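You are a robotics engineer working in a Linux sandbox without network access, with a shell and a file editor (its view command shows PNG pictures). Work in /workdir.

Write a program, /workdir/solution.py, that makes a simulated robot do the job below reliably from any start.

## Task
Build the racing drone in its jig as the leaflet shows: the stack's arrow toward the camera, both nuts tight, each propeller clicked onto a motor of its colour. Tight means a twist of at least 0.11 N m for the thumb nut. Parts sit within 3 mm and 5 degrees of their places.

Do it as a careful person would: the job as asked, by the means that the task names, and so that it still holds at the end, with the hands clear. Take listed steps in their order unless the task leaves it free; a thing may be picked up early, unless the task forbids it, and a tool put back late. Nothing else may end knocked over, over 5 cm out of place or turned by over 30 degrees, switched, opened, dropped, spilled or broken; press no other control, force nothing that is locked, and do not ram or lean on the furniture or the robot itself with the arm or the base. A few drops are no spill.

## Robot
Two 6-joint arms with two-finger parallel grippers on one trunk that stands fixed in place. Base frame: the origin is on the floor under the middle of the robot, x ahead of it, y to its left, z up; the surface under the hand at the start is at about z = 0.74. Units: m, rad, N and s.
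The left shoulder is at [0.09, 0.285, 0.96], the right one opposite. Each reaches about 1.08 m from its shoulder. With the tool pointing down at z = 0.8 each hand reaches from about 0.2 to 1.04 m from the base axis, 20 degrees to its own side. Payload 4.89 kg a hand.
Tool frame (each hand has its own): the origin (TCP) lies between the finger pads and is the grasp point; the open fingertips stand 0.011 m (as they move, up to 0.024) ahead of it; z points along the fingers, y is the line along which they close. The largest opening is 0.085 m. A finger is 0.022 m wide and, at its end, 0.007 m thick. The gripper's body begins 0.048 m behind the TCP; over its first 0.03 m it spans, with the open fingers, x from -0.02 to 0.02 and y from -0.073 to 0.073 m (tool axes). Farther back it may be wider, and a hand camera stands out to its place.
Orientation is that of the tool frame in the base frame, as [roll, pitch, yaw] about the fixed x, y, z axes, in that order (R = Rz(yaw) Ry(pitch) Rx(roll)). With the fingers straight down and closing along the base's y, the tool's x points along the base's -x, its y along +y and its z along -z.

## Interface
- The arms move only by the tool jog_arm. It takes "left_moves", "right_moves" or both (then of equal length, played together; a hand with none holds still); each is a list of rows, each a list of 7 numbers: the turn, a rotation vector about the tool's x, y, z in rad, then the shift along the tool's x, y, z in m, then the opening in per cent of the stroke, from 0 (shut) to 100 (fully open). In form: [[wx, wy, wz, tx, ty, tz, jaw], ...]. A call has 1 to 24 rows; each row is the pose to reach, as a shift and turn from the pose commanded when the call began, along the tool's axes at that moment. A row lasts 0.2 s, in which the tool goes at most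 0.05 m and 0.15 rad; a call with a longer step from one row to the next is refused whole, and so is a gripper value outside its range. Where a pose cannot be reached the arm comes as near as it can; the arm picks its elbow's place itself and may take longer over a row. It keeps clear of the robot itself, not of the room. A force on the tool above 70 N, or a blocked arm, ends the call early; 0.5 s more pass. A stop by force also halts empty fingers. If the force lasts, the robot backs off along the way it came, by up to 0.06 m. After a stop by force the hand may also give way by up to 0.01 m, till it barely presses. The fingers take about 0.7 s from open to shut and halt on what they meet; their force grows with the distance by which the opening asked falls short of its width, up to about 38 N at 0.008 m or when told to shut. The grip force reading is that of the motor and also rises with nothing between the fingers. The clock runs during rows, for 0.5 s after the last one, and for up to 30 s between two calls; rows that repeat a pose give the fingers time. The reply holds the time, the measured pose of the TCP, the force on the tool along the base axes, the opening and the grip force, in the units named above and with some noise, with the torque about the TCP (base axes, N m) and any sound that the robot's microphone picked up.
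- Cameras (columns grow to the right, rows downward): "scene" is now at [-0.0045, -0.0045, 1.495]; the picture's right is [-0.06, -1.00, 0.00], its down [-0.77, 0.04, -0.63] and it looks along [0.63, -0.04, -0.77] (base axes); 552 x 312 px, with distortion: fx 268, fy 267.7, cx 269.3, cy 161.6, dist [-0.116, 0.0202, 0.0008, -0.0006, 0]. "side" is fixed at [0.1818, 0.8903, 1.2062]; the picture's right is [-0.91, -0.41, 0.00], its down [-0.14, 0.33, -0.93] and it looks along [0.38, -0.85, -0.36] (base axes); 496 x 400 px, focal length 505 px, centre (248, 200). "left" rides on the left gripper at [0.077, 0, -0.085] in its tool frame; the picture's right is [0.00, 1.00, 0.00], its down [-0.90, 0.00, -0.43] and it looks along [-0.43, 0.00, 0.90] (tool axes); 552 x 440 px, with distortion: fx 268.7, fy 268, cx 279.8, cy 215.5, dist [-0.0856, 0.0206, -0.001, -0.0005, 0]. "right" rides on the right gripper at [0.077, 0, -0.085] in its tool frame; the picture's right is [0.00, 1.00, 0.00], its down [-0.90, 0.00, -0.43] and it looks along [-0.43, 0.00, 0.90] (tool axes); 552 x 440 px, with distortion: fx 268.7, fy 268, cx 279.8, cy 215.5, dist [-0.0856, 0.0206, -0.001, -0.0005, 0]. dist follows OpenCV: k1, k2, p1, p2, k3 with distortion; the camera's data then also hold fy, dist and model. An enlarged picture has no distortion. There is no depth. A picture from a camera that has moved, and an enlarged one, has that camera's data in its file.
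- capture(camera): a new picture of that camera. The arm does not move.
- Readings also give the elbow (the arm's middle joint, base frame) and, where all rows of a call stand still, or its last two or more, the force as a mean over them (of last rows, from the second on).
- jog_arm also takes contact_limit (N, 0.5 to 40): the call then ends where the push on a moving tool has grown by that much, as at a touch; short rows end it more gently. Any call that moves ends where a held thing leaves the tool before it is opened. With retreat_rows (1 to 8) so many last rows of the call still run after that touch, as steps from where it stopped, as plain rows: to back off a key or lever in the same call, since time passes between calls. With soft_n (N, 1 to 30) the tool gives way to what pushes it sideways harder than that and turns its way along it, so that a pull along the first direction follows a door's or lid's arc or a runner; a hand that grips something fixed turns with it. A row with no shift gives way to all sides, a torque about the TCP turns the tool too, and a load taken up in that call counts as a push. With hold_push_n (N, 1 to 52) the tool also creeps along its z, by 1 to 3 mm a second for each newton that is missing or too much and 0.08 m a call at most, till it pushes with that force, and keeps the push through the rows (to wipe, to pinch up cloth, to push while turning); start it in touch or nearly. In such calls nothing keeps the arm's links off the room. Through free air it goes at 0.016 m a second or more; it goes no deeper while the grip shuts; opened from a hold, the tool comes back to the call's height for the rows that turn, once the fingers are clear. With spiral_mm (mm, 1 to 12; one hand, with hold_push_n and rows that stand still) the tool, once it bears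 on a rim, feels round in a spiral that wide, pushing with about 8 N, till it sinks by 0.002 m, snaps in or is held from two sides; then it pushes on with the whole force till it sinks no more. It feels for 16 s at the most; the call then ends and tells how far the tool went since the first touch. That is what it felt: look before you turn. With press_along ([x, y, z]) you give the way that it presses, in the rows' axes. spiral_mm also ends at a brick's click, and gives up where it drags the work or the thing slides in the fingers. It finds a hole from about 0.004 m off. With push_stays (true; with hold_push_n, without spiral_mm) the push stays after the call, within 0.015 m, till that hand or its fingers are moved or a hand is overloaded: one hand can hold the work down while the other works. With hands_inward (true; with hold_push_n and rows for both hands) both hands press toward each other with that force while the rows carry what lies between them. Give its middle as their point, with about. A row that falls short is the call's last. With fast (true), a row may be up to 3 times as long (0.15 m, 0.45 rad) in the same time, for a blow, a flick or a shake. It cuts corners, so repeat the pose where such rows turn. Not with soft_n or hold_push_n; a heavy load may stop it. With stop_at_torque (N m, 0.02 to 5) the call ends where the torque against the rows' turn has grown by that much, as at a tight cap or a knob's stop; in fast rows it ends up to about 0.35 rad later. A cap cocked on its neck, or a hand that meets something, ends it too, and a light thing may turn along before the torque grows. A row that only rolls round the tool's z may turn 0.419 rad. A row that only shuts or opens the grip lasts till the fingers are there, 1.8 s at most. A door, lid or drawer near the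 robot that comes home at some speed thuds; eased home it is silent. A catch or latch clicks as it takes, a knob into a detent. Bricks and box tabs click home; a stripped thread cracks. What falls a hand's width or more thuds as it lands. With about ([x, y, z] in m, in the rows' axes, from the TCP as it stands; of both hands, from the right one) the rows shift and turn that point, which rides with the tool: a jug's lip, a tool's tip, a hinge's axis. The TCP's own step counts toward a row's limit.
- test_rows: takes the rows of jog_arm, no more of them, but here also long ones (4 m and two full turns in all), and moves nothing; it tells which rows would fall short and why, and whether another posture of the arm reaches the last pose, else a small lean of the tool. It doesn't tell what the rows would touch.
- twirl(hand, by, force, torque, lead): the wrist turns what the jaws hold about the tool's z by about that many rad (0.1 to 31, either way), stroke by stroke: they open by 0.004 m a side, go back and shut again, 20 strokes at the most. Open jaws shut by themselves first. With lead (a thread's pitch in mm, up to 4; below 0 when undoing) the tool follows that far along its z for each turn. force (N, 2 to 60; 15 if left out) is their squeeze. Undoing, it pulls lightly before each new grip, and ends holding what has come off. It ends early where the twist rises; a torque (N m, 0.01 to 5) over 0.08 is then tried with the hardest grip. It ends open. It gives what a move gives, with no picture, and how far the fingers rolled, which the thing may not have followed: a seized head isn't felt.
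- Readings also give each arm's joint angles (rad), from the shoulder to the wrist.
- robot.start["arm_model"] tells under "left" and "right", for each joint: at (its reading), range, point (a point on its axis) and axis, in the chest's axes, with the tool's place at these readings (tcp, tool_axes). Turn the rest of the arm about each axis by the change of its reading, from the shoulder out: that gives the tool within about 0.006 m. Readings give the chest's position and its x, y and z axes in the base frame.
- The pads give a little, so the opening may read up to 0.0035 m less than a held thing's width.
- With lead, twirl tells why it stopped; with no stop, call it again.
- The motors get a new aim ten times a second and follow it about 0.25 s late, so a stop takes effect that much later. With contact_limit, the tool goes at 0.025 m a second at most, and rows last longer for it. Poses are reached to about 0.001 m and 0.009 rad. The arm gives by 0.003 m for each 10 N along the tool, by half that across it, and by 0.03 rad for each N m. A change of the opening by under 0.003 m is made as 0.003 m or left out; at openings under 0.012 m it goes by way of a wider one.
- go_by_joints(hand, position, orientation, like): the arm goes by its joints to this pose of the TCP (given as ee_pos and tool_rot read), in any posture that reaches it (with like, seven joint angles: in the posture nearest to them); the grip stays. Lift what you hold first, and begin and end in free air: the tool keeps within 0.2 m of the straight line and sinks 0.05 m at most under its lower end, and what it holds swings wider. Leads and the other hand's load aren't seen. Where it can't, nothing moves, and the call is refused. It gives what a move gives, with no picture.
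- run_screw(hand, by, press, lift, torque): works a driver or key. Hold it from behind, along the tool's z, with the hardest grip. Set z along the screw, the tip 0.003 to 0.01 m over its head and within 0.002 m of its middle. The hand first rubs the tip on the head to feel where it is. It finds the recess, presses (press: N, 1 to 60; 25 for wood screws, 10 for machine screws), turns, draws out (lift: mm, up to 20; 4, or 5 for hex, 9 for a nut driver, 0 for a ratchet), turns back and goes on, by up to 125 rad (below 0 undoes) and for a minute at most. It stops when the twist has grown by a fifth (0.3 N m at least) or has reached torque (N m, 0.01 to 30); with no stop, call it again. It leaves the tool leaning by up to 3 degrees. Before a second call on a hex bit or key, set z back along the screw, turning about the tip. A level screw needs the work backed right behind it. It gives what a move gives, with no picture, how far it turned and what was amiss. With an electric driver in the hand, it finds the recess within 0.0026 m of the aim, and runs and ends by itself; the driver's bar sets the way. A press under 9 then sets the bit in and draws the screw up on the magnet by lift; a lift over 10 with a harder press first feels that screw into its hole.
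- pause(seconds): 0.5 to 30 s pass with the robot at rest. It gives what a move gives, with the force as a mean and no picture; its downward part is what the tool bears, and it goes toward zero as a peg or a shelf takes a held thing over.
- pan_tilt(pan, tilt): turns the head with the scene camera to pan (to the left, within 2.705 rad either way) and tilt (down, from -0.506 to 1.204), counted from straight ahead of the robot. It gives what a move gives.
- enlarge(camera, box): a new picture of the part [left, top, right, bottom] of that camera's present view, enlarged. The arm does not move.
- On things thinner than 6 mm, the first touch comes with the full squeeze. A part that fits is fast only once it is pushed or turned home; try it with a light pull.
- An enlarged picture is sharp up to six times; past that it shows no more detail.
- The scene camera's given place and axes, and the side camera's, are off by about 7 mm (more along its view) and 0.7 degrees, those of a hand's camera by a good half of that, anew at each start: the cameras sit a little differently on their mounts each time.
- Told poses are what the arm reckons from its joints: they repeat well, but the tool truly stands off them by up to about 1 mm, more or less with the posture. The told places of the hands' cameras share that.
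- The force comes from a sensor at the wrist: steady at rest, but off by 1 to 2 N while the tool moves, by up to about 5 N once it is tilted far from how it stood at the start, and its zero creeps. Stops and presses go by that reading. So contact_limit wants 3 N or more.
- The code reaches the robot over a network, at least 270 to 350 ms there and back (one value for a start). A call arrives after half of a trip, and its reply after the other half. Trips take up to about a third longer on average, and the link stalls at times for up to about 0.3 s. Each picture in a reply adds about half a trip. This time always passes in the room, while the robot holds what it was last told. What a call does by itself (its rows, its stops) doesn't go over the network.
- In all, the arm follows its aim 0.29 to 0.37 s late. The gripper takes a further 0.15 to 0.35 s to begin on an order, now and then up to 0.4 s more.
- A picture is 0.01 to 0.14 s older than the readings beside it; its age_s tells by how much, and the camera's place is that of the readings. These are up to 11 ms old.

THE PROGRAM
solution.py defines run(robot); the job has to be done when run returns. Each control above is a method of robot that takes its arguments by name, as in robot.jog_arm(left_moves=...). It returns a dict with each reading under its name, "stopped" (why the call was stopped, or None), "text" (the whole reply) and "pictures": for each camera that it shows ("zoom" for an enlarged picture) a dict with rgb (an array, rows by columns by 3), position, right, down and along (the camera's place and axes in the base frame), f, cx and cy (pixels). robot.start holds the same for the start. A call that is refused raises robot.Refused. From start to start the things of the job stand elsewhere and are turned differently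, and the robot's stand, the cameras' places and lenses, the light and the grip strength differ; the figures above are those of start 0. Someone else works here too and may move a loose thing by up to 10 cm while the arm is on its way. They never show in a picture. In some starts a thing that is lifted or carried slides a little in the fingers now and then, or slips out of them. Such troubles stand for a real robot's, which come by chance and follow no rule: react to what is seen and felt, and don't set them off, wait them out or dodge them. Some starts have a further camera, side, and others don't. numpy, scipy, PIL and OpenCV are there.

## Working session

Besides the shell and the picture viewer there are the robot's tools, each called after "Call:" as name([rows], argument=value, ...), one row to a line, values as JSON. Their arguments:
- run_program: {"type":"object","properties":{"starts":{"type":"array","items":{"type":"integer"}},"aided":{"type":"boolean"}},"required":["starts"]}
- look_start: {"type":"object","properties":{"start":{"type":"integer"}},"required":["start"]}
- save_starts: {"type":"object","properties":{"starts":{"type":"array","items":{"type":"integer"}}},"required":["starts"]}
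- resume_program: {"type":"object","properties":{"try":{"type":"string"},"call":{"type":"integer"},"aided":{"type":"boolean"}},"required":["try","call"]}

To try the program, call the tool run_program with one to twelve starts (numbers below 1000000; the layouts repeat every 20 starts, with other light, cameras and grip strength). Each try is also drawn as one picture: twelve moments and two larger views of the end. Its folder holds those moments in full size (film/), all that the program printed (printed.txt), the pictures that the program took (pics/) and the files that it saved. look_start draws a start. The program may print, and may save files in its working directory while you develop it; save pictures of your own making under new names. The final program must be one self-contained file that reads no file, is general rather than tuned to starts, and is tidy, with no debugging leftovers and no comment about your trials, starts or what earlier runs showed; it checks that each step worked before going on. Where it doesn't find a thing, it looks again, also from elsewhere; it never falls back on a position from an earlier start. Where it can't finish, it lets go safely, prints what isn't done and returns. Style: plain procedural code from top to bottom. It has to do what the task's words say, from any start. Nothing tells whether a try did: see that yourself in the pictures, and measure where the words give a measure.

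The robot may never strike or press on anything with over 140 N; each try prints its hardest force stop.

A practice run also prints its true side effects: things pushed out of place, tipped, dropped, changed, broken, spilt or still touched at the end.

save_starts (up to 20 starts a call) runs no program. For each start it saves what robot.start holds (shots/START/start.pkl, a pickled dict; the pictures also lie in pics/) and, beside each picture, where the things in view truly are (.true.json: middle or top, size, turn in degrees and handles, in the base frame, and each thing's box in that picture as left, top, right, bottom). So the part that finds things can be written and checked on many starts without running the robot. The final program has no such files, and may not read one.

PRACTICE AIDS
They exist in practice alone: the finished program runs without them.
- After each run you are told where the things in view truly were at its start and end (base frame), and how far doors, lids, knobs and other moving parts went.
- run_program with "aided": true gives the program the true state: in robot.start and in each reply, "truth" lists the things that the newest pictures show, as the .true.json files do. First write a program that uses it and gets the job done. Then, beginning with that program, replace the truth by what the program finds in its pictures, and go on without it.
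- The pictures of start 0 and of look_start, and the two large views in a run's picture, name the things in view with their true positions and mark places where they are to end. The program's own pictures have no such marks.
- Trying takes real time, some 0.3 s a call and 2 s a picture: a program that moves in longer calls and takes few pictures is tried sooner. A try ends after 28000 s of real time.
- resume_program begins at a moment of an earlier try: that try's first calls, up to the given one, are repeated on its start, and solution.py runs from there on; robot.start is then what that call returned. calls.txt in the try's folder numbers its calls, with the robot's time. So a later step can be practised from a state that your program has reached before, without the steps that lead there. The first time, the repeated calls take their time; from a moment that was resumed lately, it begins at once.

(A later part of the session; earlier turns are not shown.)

```bash
cd /workdir; mkdir -p bak8; cp dev/*.py bak8/; for s in 92 93 94 95 96 98 99 100 101 102 103; do echo == $s; grep -h "locate\|SLIPP\|missed\|aside\|track\|draw out\|touched\|RESYNC\|SHORT" runs/033_start$s/trace.txt | awk '!/track/ || ($5+0<0.79 && $5+0>0) || ($6+0<0.79 && $5+0==0)' | grep -v RESYNC | cut -c1-130; done
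```

```text
== 92
[27 101s] track blue arm 0.05 0.02 [-0.     -0.0001 -1.0924  0.3188  0.3196  0.74  ]
[31 105s] locate blue arm [0.4, 0.41, 0.42, 0.42] [0.0558 0.0677 2.3376 0.4077 0.1759 0.7373]
[37 143s] locate blue arm [0.85, 0.85, 0.85, 0.85] [ 0.0091 -0.007  -1.2147  0.2763  0.3887  0.7397]
[38 143s] SHORT left [0.3058 0.3091 0.7653] 5 row 5 (row 5: the arm would meet the robot's body; short by 0.018 m and 0.0 rad; no 
[69 228s] SLIPPED red arm [0.5276 0.0948 0.8036] 0.0
[77 239s] locate red arm [0.83, 0.83, 0.83, 0.83] [-0.0042 -0.0075  1.4683  0.5142  0.045   0.7388]
[151 400s] locate mid plate [0.81, 0.81, 0.81, 0.81] [-0.0639 -0.1117 -1.4495  0.5253 -0.3277  0.7491]
[251 588s] track nut 0.77 0.9 [-0.      0.      0.3142  0.3485  0.1599  0.74  ]
[255 592s] locate nut [0.69, 0.69, 0.69, 0.69] [ 0.0123 -0.0187  1.3669  0.349   0.1596  0.7389]
[261 629s] locate nut [0.78, 0.78, 0.78, 0.78] [0.0293 0.0319 1.6705 0.3484 0.1596 0.7388]
== 93
[30 109s] locate mid plate [0.77, 0.77, 0.77, 0.77] [ 0.0651 -0.1062 -1.0548  0.2667 -0.1616  0.7472]
[38 148s] aside mid plate [-0.004  0.002 -0.271  0.426 -0.345  0.773]
[153 350s] locate mid plate [0.91, 0.91, 0.91, 0.91] [ 0.0023  0.0052 -0.2643  0.3871 -0.3347  0.7405]
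[278 730s] SHORT right [ 0.2353 -0.2953  0.7692] 3 row 2, 3 (row 2: the arm would meet the robot's body; short by 0.036 m and 0.01
[279 730s] SHORT right [ 0.2353 -0.2953  0.7692] 3 row 2, 3 (row 2: the arm would meet the robot's body; short by 0.036 m and 0.07
[280 730s] SHORT right [ 0.2353 -0.2953  0.7692] 5 row 4, 5 (row 4: the arm would meet the robot's body; short by 0.036 m and 0.24
[281 730s] SHORT right [ 0.2353 -0.2953  0.7692] 4 row 3, 4 (row 3: the arm would meet the robot's body; short by 0.037 m and 0.19
[282 730s] SHORT right [ 0.2353 -0.2953  0.7692] 6 row 5, 6 (row 5: the arm would meet the robot's body; short by 0.036 m and 0.26
[283 730s] SHORT right [ 0.2353 -0.2953  0.7692] 3 row 2, 3 (row 2: the arm would meet the robot's body; short by 0.036 m and 0.10
[284 730s] SHORT right [ 0.2353 -0.2953  0.7692] 7 row 6, 7 (row 6: the arm would meet the robot's body; short by 0.036 m and 0.33
[285 730s] SHORT right [ 0.2353 -0.2953  0.7692] 4 row 3, 4 (row 3: the arm would meet the robot's body; short by 0.036 m and 0.15
[286 730s] SHORT right [ 0.2353 -0.2953  0.7692] 8 row 6, 7, 8 (row 6: the arm would meet the robot's body; short by 0.004 m and 0
[287 730s] SHORT right [ 0.2353 -0.2953  0.7692] 7 row 6, 7 (row 6: the arm would meet the robot's body; short by 0.036 m and 0.34
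[288 730s] SHORT right [ 0.2353 -0.2953  0.7692] 8 row 7, 8 (row 7: the arm would meet the robot's body; short by 0.036 m and 0.41
[292 740s] SHORT right [ 0.2353 -0.2965  0.7692] 2 row 1, 2 (row 1: the arm would meet the robot's body; short by 0.035 m and 0.12
[293 740s] SHORT right [ 0.2353 -0.2965  0.7692] 4 row 2, 3, 4 (row 2: the arm would meet the robot's body; short by 0.003 m and 0
[294 740s] SHORT right [ 0.2353 -0.2965  0.7692] 6 row 3, 4, 5, 6 (row 3: the arm would meet the robot's body; short by 0.005 m an
[295 740s] SHORT right [ 0.2353 -0.2965  0.7692] 4 row 2, 3, 4 (row 2: the arm would meet the robot's body; short by 0.003 m and 0
[296 740s] SHORT right [ 0.2353 -0.2965  0.7692] 5 row 3, 4, 5 (row 3: the arm would meet the robot's body; short by 0.014 m and 0
[297 740s] SHORT right [ 0.2353 -0.2965  0.7692] 2 row 1, 2 (row 1: the arm would meet the robot's body; short by 0.035 m and 0.12
[298 740s] SHORT right [ 0.2353 -0.2965  0.7692] 8 row 5, 6, 7, 8 (row 5: the arm would meet the robot's body; short by 0.011 m an
[299 740s] SHORT right [ 0.2353 -0.2965  0.7692] 5 row 3, 4, 5 (row 3: the arm would meet the robot's body; short by 0.014 m and 0
[300 740s] SHORT right [ 0.2353 -0.2965  0.7692] 8 row 5, 6, 7, 8 (row 5: the arm would meet the robot's body; short by 0.011 m an
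[301 740s] SHORT right [ 0.2353 -0.2965  0.7692] 6 row 3, 4, 5, 6 (row 3: the arm would meet the robot's body; short by 0.005 m an
[302 740s] SHORT right [ 0.2353 -0.2965  0.7692] 9 row 5, 6, 7, 8, 9 (row 5: the arm would meet the robot's body; short by 0.006 m
[308 755s] aside nut [-0.144  0.235  1.091  0.37  -0.329  0.769]
[318 775s] locate nut [1.0, 1.0, 1.0, 1.0] [ 0.07   -0.0121  1.5776  0.3647 -0.3338  0.7401]
== 94
[149 322s] locate mid plate [0.83, 0.83, 0.83, 0.83] [ 0.0989 -0.1302  1.4213  0.6296 -0.3711  0.7504]
[154 343s] draw out mid plate [-0.0129 -0.0483  0.002 ] 354
[230 488s] track top plate 0.16 0.12 [-0.      0.     -1.7428  0.6181 -0.373   0.752 ]
[234 492s] locate top plate [0.9, 0.9, 0.9, 0.9] [ 0.0035 -0.0024  1.3747  0.7219 -0.3356  0.7528]
[285 752s] SHORT right [ 0.3017 -0.3819  0.7692] 4 row 3, 4 (row 3: the arm would meet the robot's body; short by 0.011 m and 0.01
[286 752s] SHORT right [ 0.3017 -0.3819  0.7692] 4 row 3, 4 (row 3: the arm would meet the robot's body; short by 0.011 m and 0.03
[287 752s] SHORT right [ 0.3017 -0.3819  0.7692] 4 row 3, 4 (row 3: the arm would meet the robot's body; short by 0.011 m and 0.01
[288 752s] SHORT right [ 0.3017 -0.3819  0.7692] 5 row 4, 5 (row 4: the arm would meet the robot's body; short by 0.011 m and 0.03
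[289 752s] SHORT right [ 0.3017 -0.3819  0.7692] 4 row 3, 4 (row 3: the arm would meet the robot's body; short by 0.011 m and 0.0 
[290 752s] SHORT right [ 0.3017 -0.3819  0.7692] 7 row 6, 7 (row 6: the arm would meet the robot's body; short by 0.01 m and 0.07 
[291 752s] SHORT right [ 0.3017 -0.3819  0.7692] 8 row 7, 8 (row 7: the arm would meet the robot's body; short by 0.011 m and 0.08
[292 752s] SHORT right [ 0.3017 -0.3819  0.7692] 6 row 5, 6 (row 5: the arm would meet the robot's body; short by 0.01 m and 0.052
[293 752s] SHORT right [ 0.3017 -0.3819  0.7692] 6 row 5, 6 (row 5: the arm would meet the robot's body; short by 0.011 m and 0.07
[294 752s] SHORT right [ 0.3017 -0.3819  0.7692] 9 row 8, 9 (row 8: the arm would meet the robot's body; short by 0.01 m and 0.087
[295 752s] SHORT right [ 0.3017 -0.3819  0.7692] 5 row 4, 5 (row 4: the arm would meet the robot's body; short by 0.011 m and 0.05
[296 752s] SHORT right [ 0.3017 -0.3819  0.7692] 10 row 9, 10 (row 9: the arm would meet the robot's body; short by 0.01 m and 0.1
[300 760s] SHORT right [ 0.2996 -0.3802  0.7692] 3 row 2, 3 (row 2: the arm would meet the robot's body; short by 0.009 m and 0.10
[301 760s] SHORT right [ 0.2996 -0.3802  0.7692] 4 row 3, 4 (row 3: the arm would meet the robot's body; short by 0.009 m and 0.15
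[302 760s] SHORT right [ 0.2996 -0.3802  0.7692] 3 row 2, 3 (row 2: the arm would meet the robot's body; short by 0.009 m and 0.07
[303 760s] SHORT right [ 0.2996 -0.3802  0.7692] 4 row 3, 4 (row 3: the arm would meet the robot's body; short by 0.009 m and 0.17
[304 760s] SHORT right [ 0.2996 -0.3802  0.7692] 2 row 1, 2 (row 1: the arm would meet the robot's body; short by 0.009 m and 0.01
[305 760s] SHORT right [ 0.2996 -0.3802  0.7692] 7 row 6, 7 (row 6: the arm would meet the robot's body; short by 0.008 m and 0.34
[306 760s] SHORT right [ 0.2996 -0.3802  0.7692] 8 row 7, 8 (row 7: the arm would meet the robot's body; short by 0.009 m and 0.38
[307 760s] SHORT right [ 0.2996 -0.3802  0.7692] 6 row 5, 6 (row 5: the arm would meet the robot's body; short by 0.008 m and 0.24
[308 760s] SHORT right [ 0.2996 -0.3802  0.7692] 7 row 6, 7 (row 6: the arm would meet the robot's body; short by 0.008 m and 0.31
[309 760s] SHORT right [ 0.2996 -0.3802  0.7692] 8 row 7, 8 (row 7: the arm would meet the robot's body; short by 0.008 m and 0.41
[310 760s] SHORT right [ 0.2996 -0.3802  0.7692] 5 row 4, 5 (row 4: the arm would meet the robot's body; short by 0.009 m and 0.22
[311 760s] SHORT right [ 0.2996 -0.3802  0.7692] 10 row 8, 9, 10 (row 8: the arm would meet the robot's body; short by 0.002 m and
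[317 775s] aside nut [-0.041  0.26   0.308  0.386 -0.443  0.768]
[327 793s] locate nut [0.98, 0.98, 0.98, 0.99] [ 0.0178  0.0078  1.7693  0.3805 -0.4455  0.7387]
== 95
[35 112s] aside red propeller [-0.001  0.001  1.029  0.387 -0.305  0.763]
[141 304s] locate mid plate [0.76, 0.76, 0.76, 0.76] [-0.0029  0.0015 -1.4107  0.748  -0.2812  0.7401]
[267 711s] track nut 0.76 0.91 [0.0001 0.     1.2066 0.5257 0.2    0.74  ]
[271 715s] locate nut [0.74, 0.74, 0.74, 0.74] [-0.0758 -0.0448 -3.033   0.5251  0.1997  0.7391]
[353 1044s] locate red propeller [0.94, 0.94, 0.94, 0.94] [-0.0467 -0.012   1.0257  0.3873 -0.3048  0.7399]
== 96
[97 221s] track red arm 0.75 0.76 [-0.0007 -0.0002 -3.1345  0.6805  0.2253  0.74  ]
[101 225s] locate red arm [0.74, 0.74, 0.74, 0.74] [-0.0028 -0.0033 -3.1347  0.6804  0.2253  0.7388]
[130 306s] locate mid plate [0.82, 0.82, 0.82, 0.82] [-0.0022  0.0026 -1.0515  0.6977 -0.2706  0.7519]
[186 428s] track camera 0.77 0.77 [-0.0001  0.0001 -2.8005  0.407   0.3035  0.74  ]
[190 432s] locate camera [0.73, 0.76, 0.89, 0.89] [-0.0405 -0.0047 -2.7931  0.4063  0.3035  0.7412]
== 98
[128 279s] locate mid plate [0.91, 0.91, 0.91, 0.91] [-0.0006 -0.0024  1.5141  0.6141 -0.3553  0.7518]
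[131 289s] touched 1.9 [-0.9  0.2  1.1]
[158 342s] touched 0.8 [0.7 1.  0.5]
[231 474s] touched 1.1 [ 0.4 -1.2  0.4]
[238 484s] locate nut [0.95, 0.95, 0.96, 0.96] [-0.0306  0.0497 -0.1054  0.6296  0.1087  0.7404]
[267 698s] track nut 0.6 0.89 [ 0.      0.0001  0.1095  0.3549 -0.0203  0.74  ]
[271 702s] locate nut [0.76, 0.76, 0.76, 0.76] [-0.0216  0.0258 -0.9398  0.3552 -0.0207  0.7384]
== 99
[59 156s] track red arm 0.77 0.77 [-0.0001 -0.0002 -1.8126  0.3821  0.3942  0.74  ]
[63 161s] locate red arm [0.81, 0.81, 0.81, 0.81] [-0.0078 -0.0021 -1.8136  0.3822  0.3943  0.739 ]
[107 263s] SHORT left [0.2478 0.2579 0.7653] 4 row 3, 4 (row 3: the arm would meet the robot's body; short by 0.008 m and 0.017 ra
[108 263s] SHORT left [0.2496 0.2636 0.7653] 4 row 3, 4 (row 3: the arm would meet the robot's body; short by 0.009 m and 0.017 ra
[109 263s] SHORT left [0.2478 0.2579 0.7653] 8 row 7, 8 (row 7: the arm would meet the robot's body; short by 0.007 m and 0.052 ra
[110 263s] SHORT left [0.2512 0.2684 0.7653] 4 row 3, 4 (row 3: the arm would meet the robot's body; short by 0.012 m and 0.017 ra
[111 263s] SHORT left [0.2496 0.2636 0.7653] 8 row 7, 8 (row 7: the arm would meet the robot's body; short by 0.01 m and 0.087 rad
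[112 263s] SHORT left [0.2512 0.2684 0.7653] 8 row 7, 8 (row 7: the arm would meet the robot's body; short by 0.011 m and 0.087 ra
[116 271s] SHORT left [0.2499 0.2569 0.7652] 6 row 5, 6 (row 5: the arm would meet the robot's body; short by 0.004 m and 0.175 ra
[117 271s] SHORT left [0.2518 0.2626 0.7652] 6 row 5, 6 (row 5: the arm would meet the robot's body; short by 0.006 m and 0.244 ra
[118 271s] SHORT left [0.2499 0.2569 0.7652] 6 row 5, 6 (row 5: the arm would meet the robot's body; short by 0.004 m and 0.175 ra
[119 271s] SHORT left [0.2534 0.2674 0.7652] 6 row 5, 6 (row 5: the arm would meet the robot's body; short by 0.008 m and 0.297 ra
[120 271s] SHORT left [0.2518 0.2626 0.7652] 6 row 5, 6 (row 5: the arm would meet the robot's body; short by 0.006 m and 0.244 ra
[121 271s] SHORT left [0.2534 0.2674 0.7652] 6 row 5, 6 (row 5: the arm would meet the robot's body; short by 0.008 m and 0.297 ra
[127 283s] aside red arm [ 0.042  0.26  -0.319  0.392  0.374  0.777]
[137 302s] locate red arm [0.88, 0.88, 0.88, 0.88] [-0.0004 -0.0025  1.251   0.3469  0.255   0.7393]
[170 376s] locate mid plate [0.8, 0.8, 0.8, 0.8] [ 0.0004  0.0048 -2.0157  0.56   -0.1954  0.7522]
== 100
[132 299s] locate mid plate [0.82, 0.82, 0.82, 0.82] [-0.1341 -0.0719 -2.0098  0.7464 -0.2364  0.7524]
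[135 320s] touched 2.1 [-0.3  0.5  0.4]
[239 524s] track nut 0.72 0.86 [-0.     -0.      0.3094  0.4993  0.1739  0.74  ]
[243 528s] locate nut [0.71, 0.71, 0.71, 0.71] [-0.0028 -0.0022  2.0838  0.4996  0.1739  0.7391]
== 101
[59 160s] locate mid plate [0.89, 0.89, 0.89, 0.89] [-0.0019  0.0032  1.629   0.5537 -0.1685  0.7518]
[66 176s] aside mid plate [ 0.     0.007  1.629  0.462 -0.385  0.757]
[155 333s] locate mid plate [0.87, 0.87, 0.87, 0.87] [-0.0039  0.001   1.6405  0.4608 -0.3863  0.74  ]
[206 437s] track camera 0.72 0.76 [-0.0001  0.     -2.3679  0.393   0.1721  0.74  ]
[210 441s] locate camera [0.67, 0.68, 0.68, 0.69] [-0.0194 -0.087  -2.3518  0.3934  0.1706  0.7395]
[216 481s] locate camera [0.78, 0.8, 0.95, 0.95] [-0.008  -0.0131 -2.3766  0.3931  0.1712  0.7393]
[292 789s] SHORT left [0.2936 0.3027 0.7692] 4 row 4 (row 4: the arm would meet the robot's body; short by 0.04 m and 0.0 rad; no 
[293 789s] SHORT left [0.2936 0.3027 0.7692] 4 row 4 (row 4: the arm would meet the robot's body; short by 0.04 m and 0.0 rad; no 
[294 789s] SHORT left [0.2936 0.3027 0.7692] 4 row 4 (row 4: the arm would meet the robot's body; short by 0.04 m and 0.0 rad; no 
[295 789s] SHORT left [0.2936 0.3027 0.7692] 4 row 4 (row 4: the arm would meet the robot's body; short by 0.04 m and 0.0 rad; no 
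[296 789s] SHORT left [0.2936 0.3027 0.7692] 7 row 7 (row 7: the arm would meet the robot's body; short by 0.04 m and 0.0 rad; no 
[297 789s] SHORT left [0.2936 0.3027 0.7692] 8 row 8 (row 8: the arm would meet the robot's body; short by 0.04 m and 0.0 rad; no 
[298 789s] SHORT left [0.2936 0.3027 0.7692] 5 row 5 (row 5: the arm would meet the robot's body; short by 0.04 m and 0.0 rad; no 
[299 789s] SHORT left [0.2936 0.3027 0.7692] 5 row 5 (row 5: the arm would meet the robot's body; short by 0.04 m and 0.0 rad; no 
[300 789s] SHORT left [0.2936 0.3027 0.7692] 6 row 6 (row 6: the arm would meet the robot's body; short by 0.04 m and 0.0 rad; no 
[301 789s] SHORT left [0.2936 0.3027 0.7692] 6 row 6 (row 6: the arm would meet the robot's body; short by 0.04 m and 0.0 rad; no 
[302 789s] SHORT left [0.2936 0.3027 0.7692] 9 row 9 (row 9: the arm would meet the robot's body; short by 0.04 m and 0.0 rad; no 
[303 789s] SHORT left [0.2936 0.3027 0.7692] 9 row 9 (row 9: the arm would meet the robot's body; short by 0.04 m and 0.0 rad; no 
[306 796s] track nut 0.77 0.93 [0.     0.0001 1.4514 0.294  0.3031 0.74  ]
[310 801s] locate nut [0.76, 0.76, 0.76, 0.76] [0.0243 0.0256 2.0035 0.2934 0.3032 0.74  ]
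[311 801s] SHORT left [0.2934 0.3032 0.7692] 2 row 2 (row 2: the arm would meet the robot's body; short by 0.041 m and 0.0 rad; no
[312 801s] SHORT left [0.2934 0.3032 0.7692] 6 row 6 (row 6: the arm would meet the robot's body; short by 0.041 m and 0.0 rad; no
[313 801s] SHORT left [0.2934 0.3032 0.7692] 5 row 5 (row 5: the arm would meet the robot's body; short by 0.041 m and 0.0 rad; no
[314 801s] SHORT left [0.2934 0.3032 0.7692] 3 row 3 (row 3: the arm would meet the robot's body; short by 0.041 m and 0.0 rad; no
[315 801s] SHORT left [0.2934 0.3032 0.7692] 3 row 3 (row 3: the arm would meet the robot's body; short by 0.041 m and 0.0 rad; no
[316 801s] SHORT left [0.2934 0.3032 0.7692] 4 row 4 (row 4: the arm would meet the robot's body; short by 0.041 m and 0.0 rad; no
[317 801s] SHORT left [0.2934 0.3032 0.7692] 4 row 4 (row 4: the arm would meet the robot's body; short by 0.041 m and 0.0 rad; no
[318 801s] SHORT left [0.2934 0.3032 0.7692] 10 row 10 (row 10: the arm would meet the robot's body; short by 0.041 m and 0.0 rad;
[319 801s] SHORT left [0.2934 0.3032 0.7692] 7 row 7 (row 7: the arm would meet the robot's body; short by 0.041 m and 0.0 rad; no
[320 801s] SHORT left [0.2934 0.3032 0.7692] 7 row 7 (row 7: the arm would meet the robot's body; short by 0.041 m and 0.0 rad; no
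[321 801s] SHORT left [0.2934 0.3032 0.7692] 8 row 8 (row 8: the arm would meet the robot's body; short by 0.041 m and 0.0 rad; no
[322 801s] SHORT left [0.2934 0.3032 0.7692] 8 row 8 (row 8: the arm would meet the robot's body; short by 0.041 m and 0.0 rad; no
[328 844s] aside nut [ 0.023  0.13  -0.352  0.338  0.272  0.768]
[338 861s] locate nut [0.0] True
[342 867s] locate nut [0.76, 0.76, 0.76, 0.76] [0.009  0.0455 1.4659 0.3345 0.272  0.7389]
== 102
[53 150s] locate mid plate [0.85, 0.85, 0.85, 0.85] [-0.0055  0.0055 -0.4999  0.6165 -0.249   0.7517]
[60 170s] aside mid plate [-0.002 -0.003 -0.5    0.649 -0.554  0.774]
[75 204s] SLIPPED red arm [ 0.6035 -0.0678  0.8337] 0.0
[83 216s] locate red arm [0.87, 0.88, 0.88, 0.88] [-0.009  -0.0117 -2.4124  0.6606  0.0242  0.7517]
[157 367s] locate mid plate [0.89, 0.89, 0.89, 0.89] [ 0.0002  0.004  -0.4913  0.6139 -0.5354  0.7399]
[241 528s] track top plate 0.78 0.84 [ 0.0003 -0.0003  1.4845  0.7118 -0.3979  0.752 ]
== 103
[58 157s] SLIPPED red arm [0.6277 0.0322 0.8035] 0.0
[66 168s] locate red arm [0.71, 0.72, 0.89, 0.89] [-0.0444  0.0918  0.4567  0.5594  0.0309  0.754 ]
[136 309s] locate mid plate [0.78, 0.78, 0.78, 0.78] [-0.      0.0019 -1.7319  0.6701 -0.3602  0.7525]
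[376 1091s] SLIPPED blue propeller [ 0.5293 -0.2146  0.8101] 0.0
[384 1101s] locate blue propeller [0.94, 0.94, 0.94, 0.95] [-0.0015  0.017  -3.0897  0.5282 -0.2366  0.7407]
```

```bash
cd /workdir/dev; cat geo.py; sed -n 1,37p parts.py; sed -n 70,200p parts.py
```

```text
import cv2
import numpy as np
from scipy.spatial.transform import Rotation

MM = 0.001
UP = (0, 0, 1)


# ---------------------------------------------------------------- poses (4 x 4 matrices)

def shift(x=0.0, y=0.0, z=0.0):
    T = np.eye(4)
    T[:3, 3] = x, y, z
    return T


def twist(v):
    """Pose from a rotation vector v[:3] and a shift v[3:]."""
    T = shift(*v[3:])
    T[:3, :3] = cv2.Rodrigues(np.array(v[:3], float))[0]
    return T


def untwist(T):
    return np.r_[Rotation.from_matrix(T[:3, :3]).as_rotvec(), T[:3, 3]]


def turn(x=0.0, y=0.0, z=0.0):
    return twist([x, y, z, 0, 0, 0])


def flat(x, y, z, yaw):
    return shift(x, y, z) @ turn(z=yaw)


def turned(T, angles):
    return [T @ turn(z=angle) for angle in angles]


def at_height(T, z):
    return shift(z=z - T[2, 3]) @ T


def inv(T):
    return np.linalg.inv(T)


def apply(T, points):
    return np.asarray(points, float) @ T[:3, :3].T + T[:3, 3]


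def wrap(angle):
    return (angle + np.pi) % (2 * np.pi) - np.pi


def yaw_of(T):
    return np.arctan2(T[1, 0] - T[0, 1], T[0, 0] + T[1, 1])


def tilt_of(T):
    return np.arccos(np.clip(T[2, 2], -1, 1))


# ---------------------------------------------------------------- wire models (drawn in mm)

def new_model():
    return {"edges": [], "rods": [], "solids": [], "spots": []}


def ring(x, y, r, n=24):
    a = (np.arange(n) + 0.5) * 2 * np.pi / n
    return np.c_[x + r * np.cos(a), y + r * np.sin(a)]


def rectangle(x0, x1, y0, y1, r=0.0):
    corners = [(x1 - r, y1 - r), (x0 + r, y1 - r), (x0 + r, y0 + r), (x1 - r, y0 + r)]
    if r == 0:
        return np.array(corners, float)
    return np.array([(x + r * np.cos(a), y + r * np.sin(a)) for k, (x, y) in enumerate(corners)
                     for a in (k + np.linspace(0, 1, 5)) * np.pi / 2])


def add_line(model, a, b, face1, face2, step):
    """Sample points of a straight edge; it shows where one of its two faces does."""
    a, b = np.array(a, float), np.array(b, float)
    length = np.linalg.norm(b - a)
    n = max(1, round(length / step))
    for s in (np.arange(n) + 0.5) / n:
        model["edges"].append(np.r_[(a + s * (b - a)) * MM, (b - a) / length, face1, face2])


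def sides_of(outline):
    for a, b in zip(outline, np.roll(outline, -1, axis=0)):
        out = np.array([b[1] - a[1], a[0] - b[0], 0.0])
        yield a, b, out / np.linalg.norm(out)


def add_mark(model, outline, z, step=1.5):
    """An outline on a top face: a print or the rim of a hole."""
    for a, b, _ in sides_of(outline):
        add_line(model, [*a, z], [*b, z], UP, UP, step)


def add_solid(model, outline, z0, z1):
    """A convex prism that hides what lies behind it."""
    planes = [[*out, out[:2] @ a * MM] for a, _, out in sides_of(outline)]
    model["solids"].append(np.array(planes + [[0, 0, 1, z1 * MM], [0, 0, -1, -z0 * MM]]))


def add_prism(model, outline, z0, z1, step=1.5, foot=True, solid=True):
    for a, b, out in sides_of(outline):
        add_line(model, [*a, z1], [*b, z1], UP, out, step)
        if foot:
            add_line(model, [*a, z0], [*b, z0], (0, 0, -1), out, step)
    if solid:
        add_solid(model, outline, z0, z1)


def add_rod(model, x, y, r, z0, z1, step=1.5):
    """The two flanks of an upright cylinder."""
    n = max(1, round((z1 - z0) / step))
    for s in (np.arange(n) + 0.5) / n:
        model["rods"].append(np.array([x, y, z0 + s * (z1 - z0), r]) * MM)


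def add_cylinder(model, x, y, r, z0, z1, n=32, foot=True):
    add_prism(model, ring(x, y, r, n), z0, z1, 9, foot, False)
    add_rod(model, x, y, r, z0, z1)
    add_solid(model, ring(x, y, r, 10), z0, z1)


def add_pin(model, x, y, r, z0, z1, tip, cone):
    add_rod(model, x, y, r, z0, z1 - cone)
    add_mark(model, ring(x, y, tip, 10), z1, 9)
    add_solid(model, ring(x, y, r, 8), z0, z1 - cone)


def add_spots(model, colour, points, z):
    """A group of points that all show one colour."""
    model["spots"].append((colour, np.array([(x, y, z) for x, y in points]) * MM))


def finish(model):
    return {**model, "edges": np.reshape(model["edges"], (-1, 12)), "rods": np.reshape(model["rods"], (-1, 4))}


# ---------------------------------------------------------------- pictures

def project(view, points):
    c = apply(inv(view["T"]), points)
    x, y = c[..., 0] / np.maximum(c[..., 2], 1e-3), c[..., 1] / np.maximum(c[..., 2], 1e-3)
    k1, k2, p1, p2 = view["dist"][:4]
    r2 = np.minimum(x * x + y * y, 4.0)
    k = 1 + k1 * r2 + k2 * r2 * r2
    u = x * k + 2 * p1 * x * y + p2 * (r2 + 2 * x * x)
    v = y * k + 2 * p2 * x * y + p1 * (r2 + 2 * y * y)
    return np.stack([view["K"][0, 0] * u + view["K"][0, 2], view["K"][1, 1] * v + view["K"][1, 2]], -1)


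def on_plane(view, pixels, z):
    """Where the rays through these pixels meet the level z."""
    xy = cv2.undistortPoints(np.array(pixels, float).reshape(-1, 1, 2), view["K"], view["dist"]).reshape(-1, 2)
    rays = np.c_[xy, np.ones(len(xy))] @ view["T"][:3, :3].T
    eye = view["T"][:3, 3]
    return eye + rays * ((z - eye[2]) / np.minimum(rays[:, 2], -1e-3))[:, None]


def hidden(eye, points, solids, margin):
    """Which points lie behind one of the convex solids, each grown by margin."""
    gone = np.zeros(len(points), bool)
    for planes in solids:
        room = planes[:, 3] + margin - planes[:, :3] @ eye
        rate = (points - eye) @ planes[:, :3].T
        t = room / np.where(np.abs(rate) < 1e-12, 1e-12, rate)
        enter = np.where(rate < -1e-12, t, 0).max(1)
        leave = np.where(rate < -1e-12, 1, t).min(1)
        gone |= np.maximum(enter, 0) < np.minimum(leave, 1)
    return gone


def covered(view, points, blockers=(), margin=0.3 * MM):
    """Which points the view's own blockers, or these further ones, keep out of its sight."""
    gone = np.zeros(len(points), bool)
    for solids, place in list(blockers) + view["blockers"]:
        gone |= hidden(apply(inv(place), view["T"][:3, 3]), apply(inv(place), points), solids, margin)
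    return gone


def visible_edges(model, T, view, blockers=(), most=5000):
    """Points and directions, in the model's frame, of its edges that this view can see."""
    eye = apply(inv(T), view["T"][:3, 3])
    edges, rods = model["edges"], model["rods"]
    sight = eye - edges[:, :3]
    sight /= np.linalg.norm(sight, axis=1, keepdims=True)
    edges = edges[np.maximum((sight * edges[:, 6:9]).sum(1), (sight * edges[:, 9:]).sum(1)) > 0.12]
    points, along = [edges[:, :3]], [edges[:, 3:6]]
    sight = eye - rods[:, :3]
    reach = np.linalg.norm(sight[:, :2], axis=1)
    aslant = reach > np.maximum(0.15 * np.abs(sight[:, 2]), 1.5 * rods[:, 3])
    for side in (-1, 1):
        a = np.arctan2(sight[aslant, 1], sight[aslant, 0]) + side * np.arccos(rods[aslant, 3] / reach[aslant])
        points.append(rods[aslant, :3] + rods[aslant, 3:] * np.c_[np.cos(a), np.sin(a), 0 * a])
        along.append(np.tile([0.0, 0.0, 1.0], (len(a), 1)))
    stride = max(1, sum(map(len, points)) // most)
    points, along = np.vstack(points)[::stride], np.vstack(along)[::stride]
    world = apply(T, points)
    pixels = project(view, world)
    keep = ((pixels > 4) & (pixels < np.array(view["rgb"].shape[1::-1]) - 5)).all(1)
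    keep &= ~hidden(eye, points, model["solids"], -0.2 * MM) & ~covered(view, world, blockers)
    return points[keep], along[keep]


def edge_pixels(view, T, points, along):
    """The edges in the picture: their pixels and unit normals."""
    pixels = project(view, apply(T, points))
    d = project(view, apply(T, points + along * 0.1 * MM)) - pixels
    return pixels, np.c_[-d[:, 1], d[:, 0]] / (np.linalg.norm(d, axis=1, keepdims=True) + 1e-9)


def edge_steps(view, pixels, normals, reach):
    """Colour steps across each edge within reach pixels: their offsets and strengths (0 where none)."""
    s = np.arange(-reach - 1.5, reach + 1.6, 0.5)
    profile = 0
    for aside in (-1.0, 0.0, 1.0):
        at = pixels[:, None] + normals[:, None] * s[None, :, None] + aside * normals[:, None, ::-1] * (1, -1)
        profile = profile + cv2.remap(view["image"], at.astype(np.float32), None, cv2.INTER_LINEAR,
                                      borderMode=cv2.BORDER_REPLICATE) / 3
    step = np.sqrt(((profile[:, 4:] - profile[:, :-4]) ** 2).mean(2))
    before, here, after = step[:, :-2], step[:, 1:-1], step[:, 2:]
    peak = (here >= before) & (here > after)
    offset = s[3:-3] + 0.25 * (before - after) / np.minimum(before - 2 * here + after, -1e-6) * peak
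    return offset, np.where(peak, here, 0)


def match_edges(view, pixels, normals, spread):
    """For each edge point the likeliest colour step: its offset and a weight from 0 to 1."""
    offset, strength = edge_steps(view, pixels, normals, np.ceil(2.5 * spread))
    clear = strength ** 2 / (strength ** 2 + view["grain"] ** 2) * (strength > 0.5 * view["grain"])
    liking = clear * (strength / (strength.max(1, keepdims=True) + 1e-6)) ** 0.7 * np.exp(-0.5 * (offset / spread) ** 2)
    best = np.arange(len(pixels)), liking.argmax(1)
    return offset[best], clear[best]


def make_view(picture, fix=np.eye(4), blockers=()):
    told = shift(*picture["position"])
    told[:3, :3] = Rotation.from_matrix(np.c_[picture["right"], picture["down"], picture["along"]]).as_matrix()
    K = np.array([[picture["f"], 0, picture["cx"] - 0.5], [0, picture.get("fy", picture["f"]), picture["cy"] - 0.5], [0, 0, 1]])
    image = cv2.GaussianBlur(255 * (picture["rgb"].astype(np.float32) / 255) ** 0.65, (0, 0), 0.6)
    grain = 4 + 3 * np.median(np.abs(image[:, 2:] - image[:, :-2]))
    return {"rgb": picture["rgb"], "image": image, "grain": grain, "told": told, "T": told @ fix, "K": K,
            "dist": np.array(picture.get("dist", np.zeros(5)), float), "blockers": list(blockers), "masks": {}}


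def slope_maps(view, blur):
    """Gradient direction (as a doubled angle) and saturating strength of the picture at this blur."""
    image = cv2.GaussianBlur(view["image"], (0, 0), blur)
    gx, gy = cv2.Sobel(image, -1, 1, 0) / 4, cv2.Sobel(image, -1, 0, 1) / 4
    c, s, power = (gx * gx - gy * gy).mean(2), (2 * gx * gy).mean(2), (gx * gx + gy * gy).mean(2)
    size = np.sqrt(power) + 1e-6
    gain = size / (size + 2.5 * view["grain"] / (1 + blur)) / (power + 1e-6)
    return c * gain, s * gain


def search(model, starts, views, reach, step, blockers=(), keep=1):
    """Slide each start pose over a level grid; returns the poses whose edges agree best with the views."""
    scales = [view["K"][0, 0] / np.linalg.norm(starts[0][:3, 3] - view["T"][:3, 3]) for view in views]
    maps = [slope_maps(view, max(0.5, 0.45 * step * scale)) for view, scale in zip(views, scales)]
    axis = np.arange(-round(reach / step), round(reach / step) + 1) * step
    grid = np.array([(x, y, 0) for x in axis for y in axis])
    found = []
    for T in starts:
        total, count = np.zeros(len(grid)), 10
        for view, (cos2, sin2) in zip(views, maps):
            points, along = visible_edges(model, T, view, blockers, 250)
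            if len(points):
                _, n = edge_pixels(view, T, points, along)
                at = project(view, apply(T, points)[None] + grid[:, None]).astype(np.float32)
                agree = (cv2.remap(cos2, at, None, cv2.INTER_LINEAR) * (n[:, 0] ** 2 - n[:, 1] ** 2)
                         + cv2.remap(sin2, at, None, cv2.INTER_LINEAR) * 2 * n[:, 0] * n[:, 1])
                total, count = total + np.maximum(agree, -0.1).sum(1), count + len(points)
        found.append((total.max() / count, shift(*grid[total.argmax()]) @ T))
    return [T for _, T in sorted(found, key=lambda item: -item[0])[:keep]]


def refine(model, T, views, slack, spreads=(3, 2, 1.4, 1, 1), blockers=()):
    """Fit the model's pose to the edges in the views.

    slack is how far the pose may plausibly differ from T (rad and m, in the model's axes).
    Returns the pose and the share of its visible edges that were found.
    """
    prior = T
    stiff = np.diag(1 / np.array(slack, float) ** 2)
    nudges = [twist(v) for v in np.eye(6) * 1e-5]
    share = 0.0
    for spread in spreads:
        seen = [(view, *visible_edges(model, T, view, blockers)) for view in views]
        seen = [item for item in seen if len(item[1])]
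        count = sum(len(item[1]) for item in seen)
        if count < 12:
            return T, 0.0
        for _ in range(3):
            H, g, hits = stiff.copy(), -stiff @ untwist(inv(prior) @ T), 0.0
            for view, points, along in seen:
                pixels, normals = edge_pixels(view, T, points, along)
                unit = max(1, 0.25 * MM * view["K"][0, 0] / np.linalg.norm(apply(T, points[0]) - view["T"][:3, 3]))
                offset, clear = match_edges(view, pixels, normals, spread * unit)
                J = np.stack([((project(view, apply(T @ d, points)) - pixels) * normals).sum(1) for d in nudges], 1) / 1e-5
                weight = clear / (1 + (offset / (0.7 * spread * unit)) ** 2) ** 2 / (spread * unit) ** 2
                H += J.T @ (J * weight[:, None])
                g += J.T @ (weight * offset)
                hits += ((np.abs(offset) < unit) & (clear > 0.4)).sum()
            T = T @ twist(np.linalg.solve(H, g))
            share = hits / count
    return T, share
from geo import *
# ---------------------------------------------------------------- the things (z = 0 is the underside)

CORNERS = [(1, 1), (-1, 1), (-1, -1), (1, -1)]
DIAGONAL = np.sqrt(0.5)


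def jig_model():
    """Here z = 0 is the board's top, and the drone's nose points along -x."""
    m = new_model()
    add_prism(m, rectangle(-119.1, 119.1, -119.1, 119.1), -12, 0, 6, foot=False)
    add_mark(m, rectangle(-111.6, -100.4, -28, 28), 0.1, 3)
    for sx, sy in CORNERS:
        add_cylinder(m, sx * 90.5, sy * 90.5, 14, 0, 3)
        add_mark(m, ring(sx * 40, sy * 108, 4.1, 12), 0.2, 9)
        bracket = np.array([(52, 36.9), (52, 29.45), (69.4, 29.45), (69.4, 17.15), (76.9, 17.15), (76.9, 36.9)])
        add_prism(m, (bracket * (sx, sy) - (3, 0))[::sx * sy], 0, 5.8, 2, solid=False)
        for xs, ys in (((52, 76.9), (29.45, 36.9)), ((69.4, 76.9), (17.15, 36.9))):
            add_solid(m, rectangle(*sorted(np.multiply(xs, sx) - 3), *sorted(np.multiply(ys, sy))), 0, 5.8)
    add_spots(m, "wood", [(x, y) for x in (-100, -50, 0, 50, 100) for y in (-105, -55, 55, 105) if abs(x * y) < 9000], 0)
    add_spots(m, "not wood", [(x, y) for x in (-50, -25, 0, 25, 45) for y in (-15, 15)], 3)
    add_spots(m, "not wood", [p for s in (-135, 135) for t in (-90, -30, 30, 90) for p in ((s, t), (t, s))], 0)
    return finish(m)


def bottom_model():
    m = new_model()
    add_prism(m, rectangle(-72, 66, -29, 29, 5), 0, 2.9, 2)
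    add_solid(m, rectangle(-77, -72, -13, 13), 0, 6)
    for x in (-40, 40):
        add_pin(m, x, 0, 2.4, 5, 49, 1.6, 1.5)
    for sx, sy in CORNERS:
        for radius, height in ((16, 8.7), (35, 15)):
            add_pin(m, sx * DIAGONAL * radius, sy * DIAGONAL * radius, 2, 2.9, height, 0.86, 2)
    return finish(m)



def mid_model():
    m = new_model()
    add_prism(m, rectangle(-72, 65.95, -28.95, 28.95, 4.8), 0, 2.8, 2)
    for x in (-40, 40):
        add_cylinder(m, x, 0, 5.5, 2.8, 28.9, 24)
        add_mark(m, ring(x, 0, 2.9, 16), 28.9, 9)
    for sx, sy in CORNERS:
        add_mark(m, ring(sx * DIAGONAL * 35, sy * DIAGONAL * 35, 3, 12), 2.8, 9)
        add_pin(m, sx * 15.25, sy * 15.25, 1.5, 2.8, 18.9, 0.64, 2)
    add_mark(m, rectangle(-69.15, -50.1, -11.45, 11.45), 2.8)
    for a, b, z in (((-68.5, -14.05), (-50, -14.05), 13.8), ((-68.5, 14.05), (-50, 14.05), 13.8),
                    ((-47.4, -14), (-47.4, 14), 13.8), ((-71.5, -14), (-71.5, 14), 7.5)):
        add_line(m, (*a, z), (*b, z), UP, UP, 1.5)
    for *wall, z in ((-69, -50, -14, -11.8, 12), (-69, -50, 11.8, 14, 12), (-49.7, -47.5, -14, 14, 12),
                     (-71.5, -69.5, -14, 14, 7)):
        add_solid(m, rectangle(*wall), 2.8, z)
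    add_spots(m, "purple", [*ring(-40, 0, 4, 4), *ring(40, 0, 4, 4)], 27)
    add_spots(m, "orange", [(x, y) for x in (-67, -59, -51) for y in (-13, 13)] + [(-49, 0)], 11)
    add_spots(m, "dark", [(x, y) for x in (-35, 0, 30, 58) for y in (-22, 22)], 3)
    return finish(m)


def add_arrow(m):
    half = [(-6.95, 8.12), (-6.95, 3.04), (4.05, 3.04)]
    add_mark(m, np.array([(-17.12, 0)] + [(x, -y) for x, y in half] + half[::-1]), 10.1)
    return m


def stack_model(upright=True):
    """The arrow points along -x. The underside is plain."""
    m = new_model()
    board = rectangle(-19.5, 19.5, -19.5, 19.5, 2.9)
    add_prism(m, board, *((8.5, 10.1) if upright else (9.8, 11.4)))
    add_prism(m, board, 0.2, 1.6, foot=False)
    add_solid(m, rectangle(-16, 16, -16, 16), 0, 9)
    for sx, sy in CORNERS:
        add_cylinder(m, sx * 15.25, sy * 15.25, 3.45, 10.1, 11.6, 16, foot=False)
        add_mark(m, ring(sx * 15.25, sy * 15.25, 1.9, 12), 11.6, 9)
    add_spots(m, "green", [(x, y) for x in (-15, 0, 7, 15) for y in (-9, 9)], 10)
    if upright:
        add_prism(add_arrow(m), rectangle(7.2, 17, -5, 5), 10.1, 11.25, foot=False)
        add_spots(m, "white", [(-12, 0), (-9, -2), (-9, 2), (-4, 0), (1, 0)], 10)
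    else:
        add_spots(m, "not green", [p for s in (-25, 25) for t in (-14, 14) for p in ((s, t), (t, s))], 10)
    return finish(m)


def camera_model():
    """The lens points along -x."""
    m = new_model()
    add_prism(m, rectangle(-9, 9, -11, 11), 0, 22, foot=False)
    add_solid(m, rectangle(-18, -9, -5, 5), 9, 19)
    for sx, sy in CORNERS:
        add_line(m, [sx * 9, sy * 11, 0], [sx * 9, sy * 11, 22], (sx, 0, 0), (0, sy, 0), 1.5)
    for x, facing in ((-12.1, 1), (-18, -1)):
        for a, b, out in sides_of(ring(0, 14, 7, 24)):
            add_line(m, [x, *a], [x, *b], (facing, 0, 0), (0, out[0], out[1]), 9)
    for side in (-1, 1):
        for a, b, _ in sides_of(ring(0, 14, 1.4, 8)):
            add_line(m, [a[0], 11.5 * side, a[1]], [b[0], 11.5 * side, b[1]], (0, side, 0), (0, side, 0), 9)
    add_spots(m, "white", [(x, y) for x in (-6, 0, 6) for y in (-8, 0, 8)], 22)
    add_spots(m, "dark", [(-15.5, y) for y in (-4, 0, 4)], 18)
    add_spots(m, "not white", [(x, y) for x in (-13, 14) for y in (-8, 8)] + [(0, -16), (0, 16)], 22)
    return finish(m)


def camera_spots(up):
    """The colours that the camera shows from above while this axis of it points up."""
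    a, b = [axis for axis in np.eye(3) if abs(axis @ up) < 0.5]
    half, middle, lens = np.array([9, 11, 11]), np.array([0, 0, 11]), np.array([-15.5, 0, 14])
    face = [middle + half * (up + 0.7 * (i * a + j * b)) for i in (-1, 0, 1) for j in (-1, 0, 1)]
    spots = [("white", [p for p in face if up[0] > -0.5 or np.linalg.norm((p - lens)[1:]) > 8]),
             ("not white", [middle + half * up + (half + 5) * side * axis for axis in (a, b) for side in (-1, 1)]),
             ("dark", [lens - 5.5 * b, lens + 5.5 * b])]
    return [(colour, np.array(points) * MM) for colour, points in spots[:2 if up[0] > 0.5 else 3]]


def add_pad(m):
    add_prism(m, rectangle(-18.9, 18.9, -15.9, 15.9), 2.4, 4.4, 2, foot=False)
    return m


def top_model(upright=True):
    m = add_pad(new_model()) if upright else new_model()
    add_prism(m, rectangle(-66, 66, -21.9, 21.9, 6.6), 0, 2.4, 2)
    for x in (-40, 40):
        add_mark(m, ring(x, 0, 3, 16), 2.4, 9)
    add_spots(m, "dark", [(x, y) for x in (-60, -45, -28, 28, 45, 60) for y in (-16, 16)], 2)
    add_spots(m, "not dark", [(x, y) for x in (-58, -20, 20, 58) for y in (-29, 29)] + [(-74, 0), (74, 0)], 2)
    return finish(m)


def nut_model():
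    m = new_model()
    add_cylinder(m, 0, 0, 8.85, 0, 11.4, 32)
    add_mark(m, ring(0, 0, 8.45, 32), 12, 9)
    add_mark(m, ring(0, 0, 2.85, 32), 12, 9)
    add_solid(m, ring(0, 0, 8.35, 10), 11, 12)
    add_spots(m, "gold", ring(0, 0, 6, 8), 10)
    add_spots(m, "not gold", ring(0, 0, 17, 8), 6)
    return finish(m)


def propeller_model(colour):
    """The blades lie along x; red and blue ones are twisted opposite ways."""
    m = new_model()
    add_cylinder(m, 0, 0, 7.3, 0, 10, 40, foot=False)
    add_mark(m, ring(0, 0, 2.8, 20), 10, 9)
    stations = [(9, 2.9, 0.7), (14, 3.9, 1.6), (20, 5.1, 1.9), (28, 6.7, 2.2), (36, 7.1, 2.4), (44, 6.6, 1.9),
                (52, 5.3, 1.4), (58, 4, 1), (62, 2, 0.5)]
    pitch = 1 if colour == "red" else -1
    for side, rim in CORNERS:
        points = [(side * r, side * rim * pitch * chord, 5.3 + rim * rise) for r, chord, rise in stations]
            add_line(m, a, b, UP, UP, 4)
    add_solid(m, np.array([(-63, 0), (-40, -4), (40, -4), (63, 0), (40, 4), (-40, 4)]), 4.5, 6)
    add_spots(m, colour, [(side * r, 0) for side in (-1, 1) for r in (6, 18, 30, 42, 54)], 5)
    add_spots(m, "not " + colour, [(x, y) for x in (-35, 0, 35) for y in (-15, 15)] + [(-71, 0), (71, 0)], 5)
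    return finish(m)


def leaflet_model():
    """A board that leans back along x from the middle of its foot. The room behind it is out of bounds."""
    m = new_model()
    up, face = np.array([0.454, 0, 0.891]), np.array([-0.891, 0, 0.454])
    for height in (0, 95, 182, 297):
        add_line(m, height * up - (0, 210, 0), height * up + (0, 210, 0), face, face, 8 if height in (0, 297) else 30)
    for y in (-210, 210):
        add_line(m, (0, y, 0), 297 * up + (0, y, 0), face, face, 6)
    add_solid(m, rectangle(0, 193, -210, 210), 0, 266)
```

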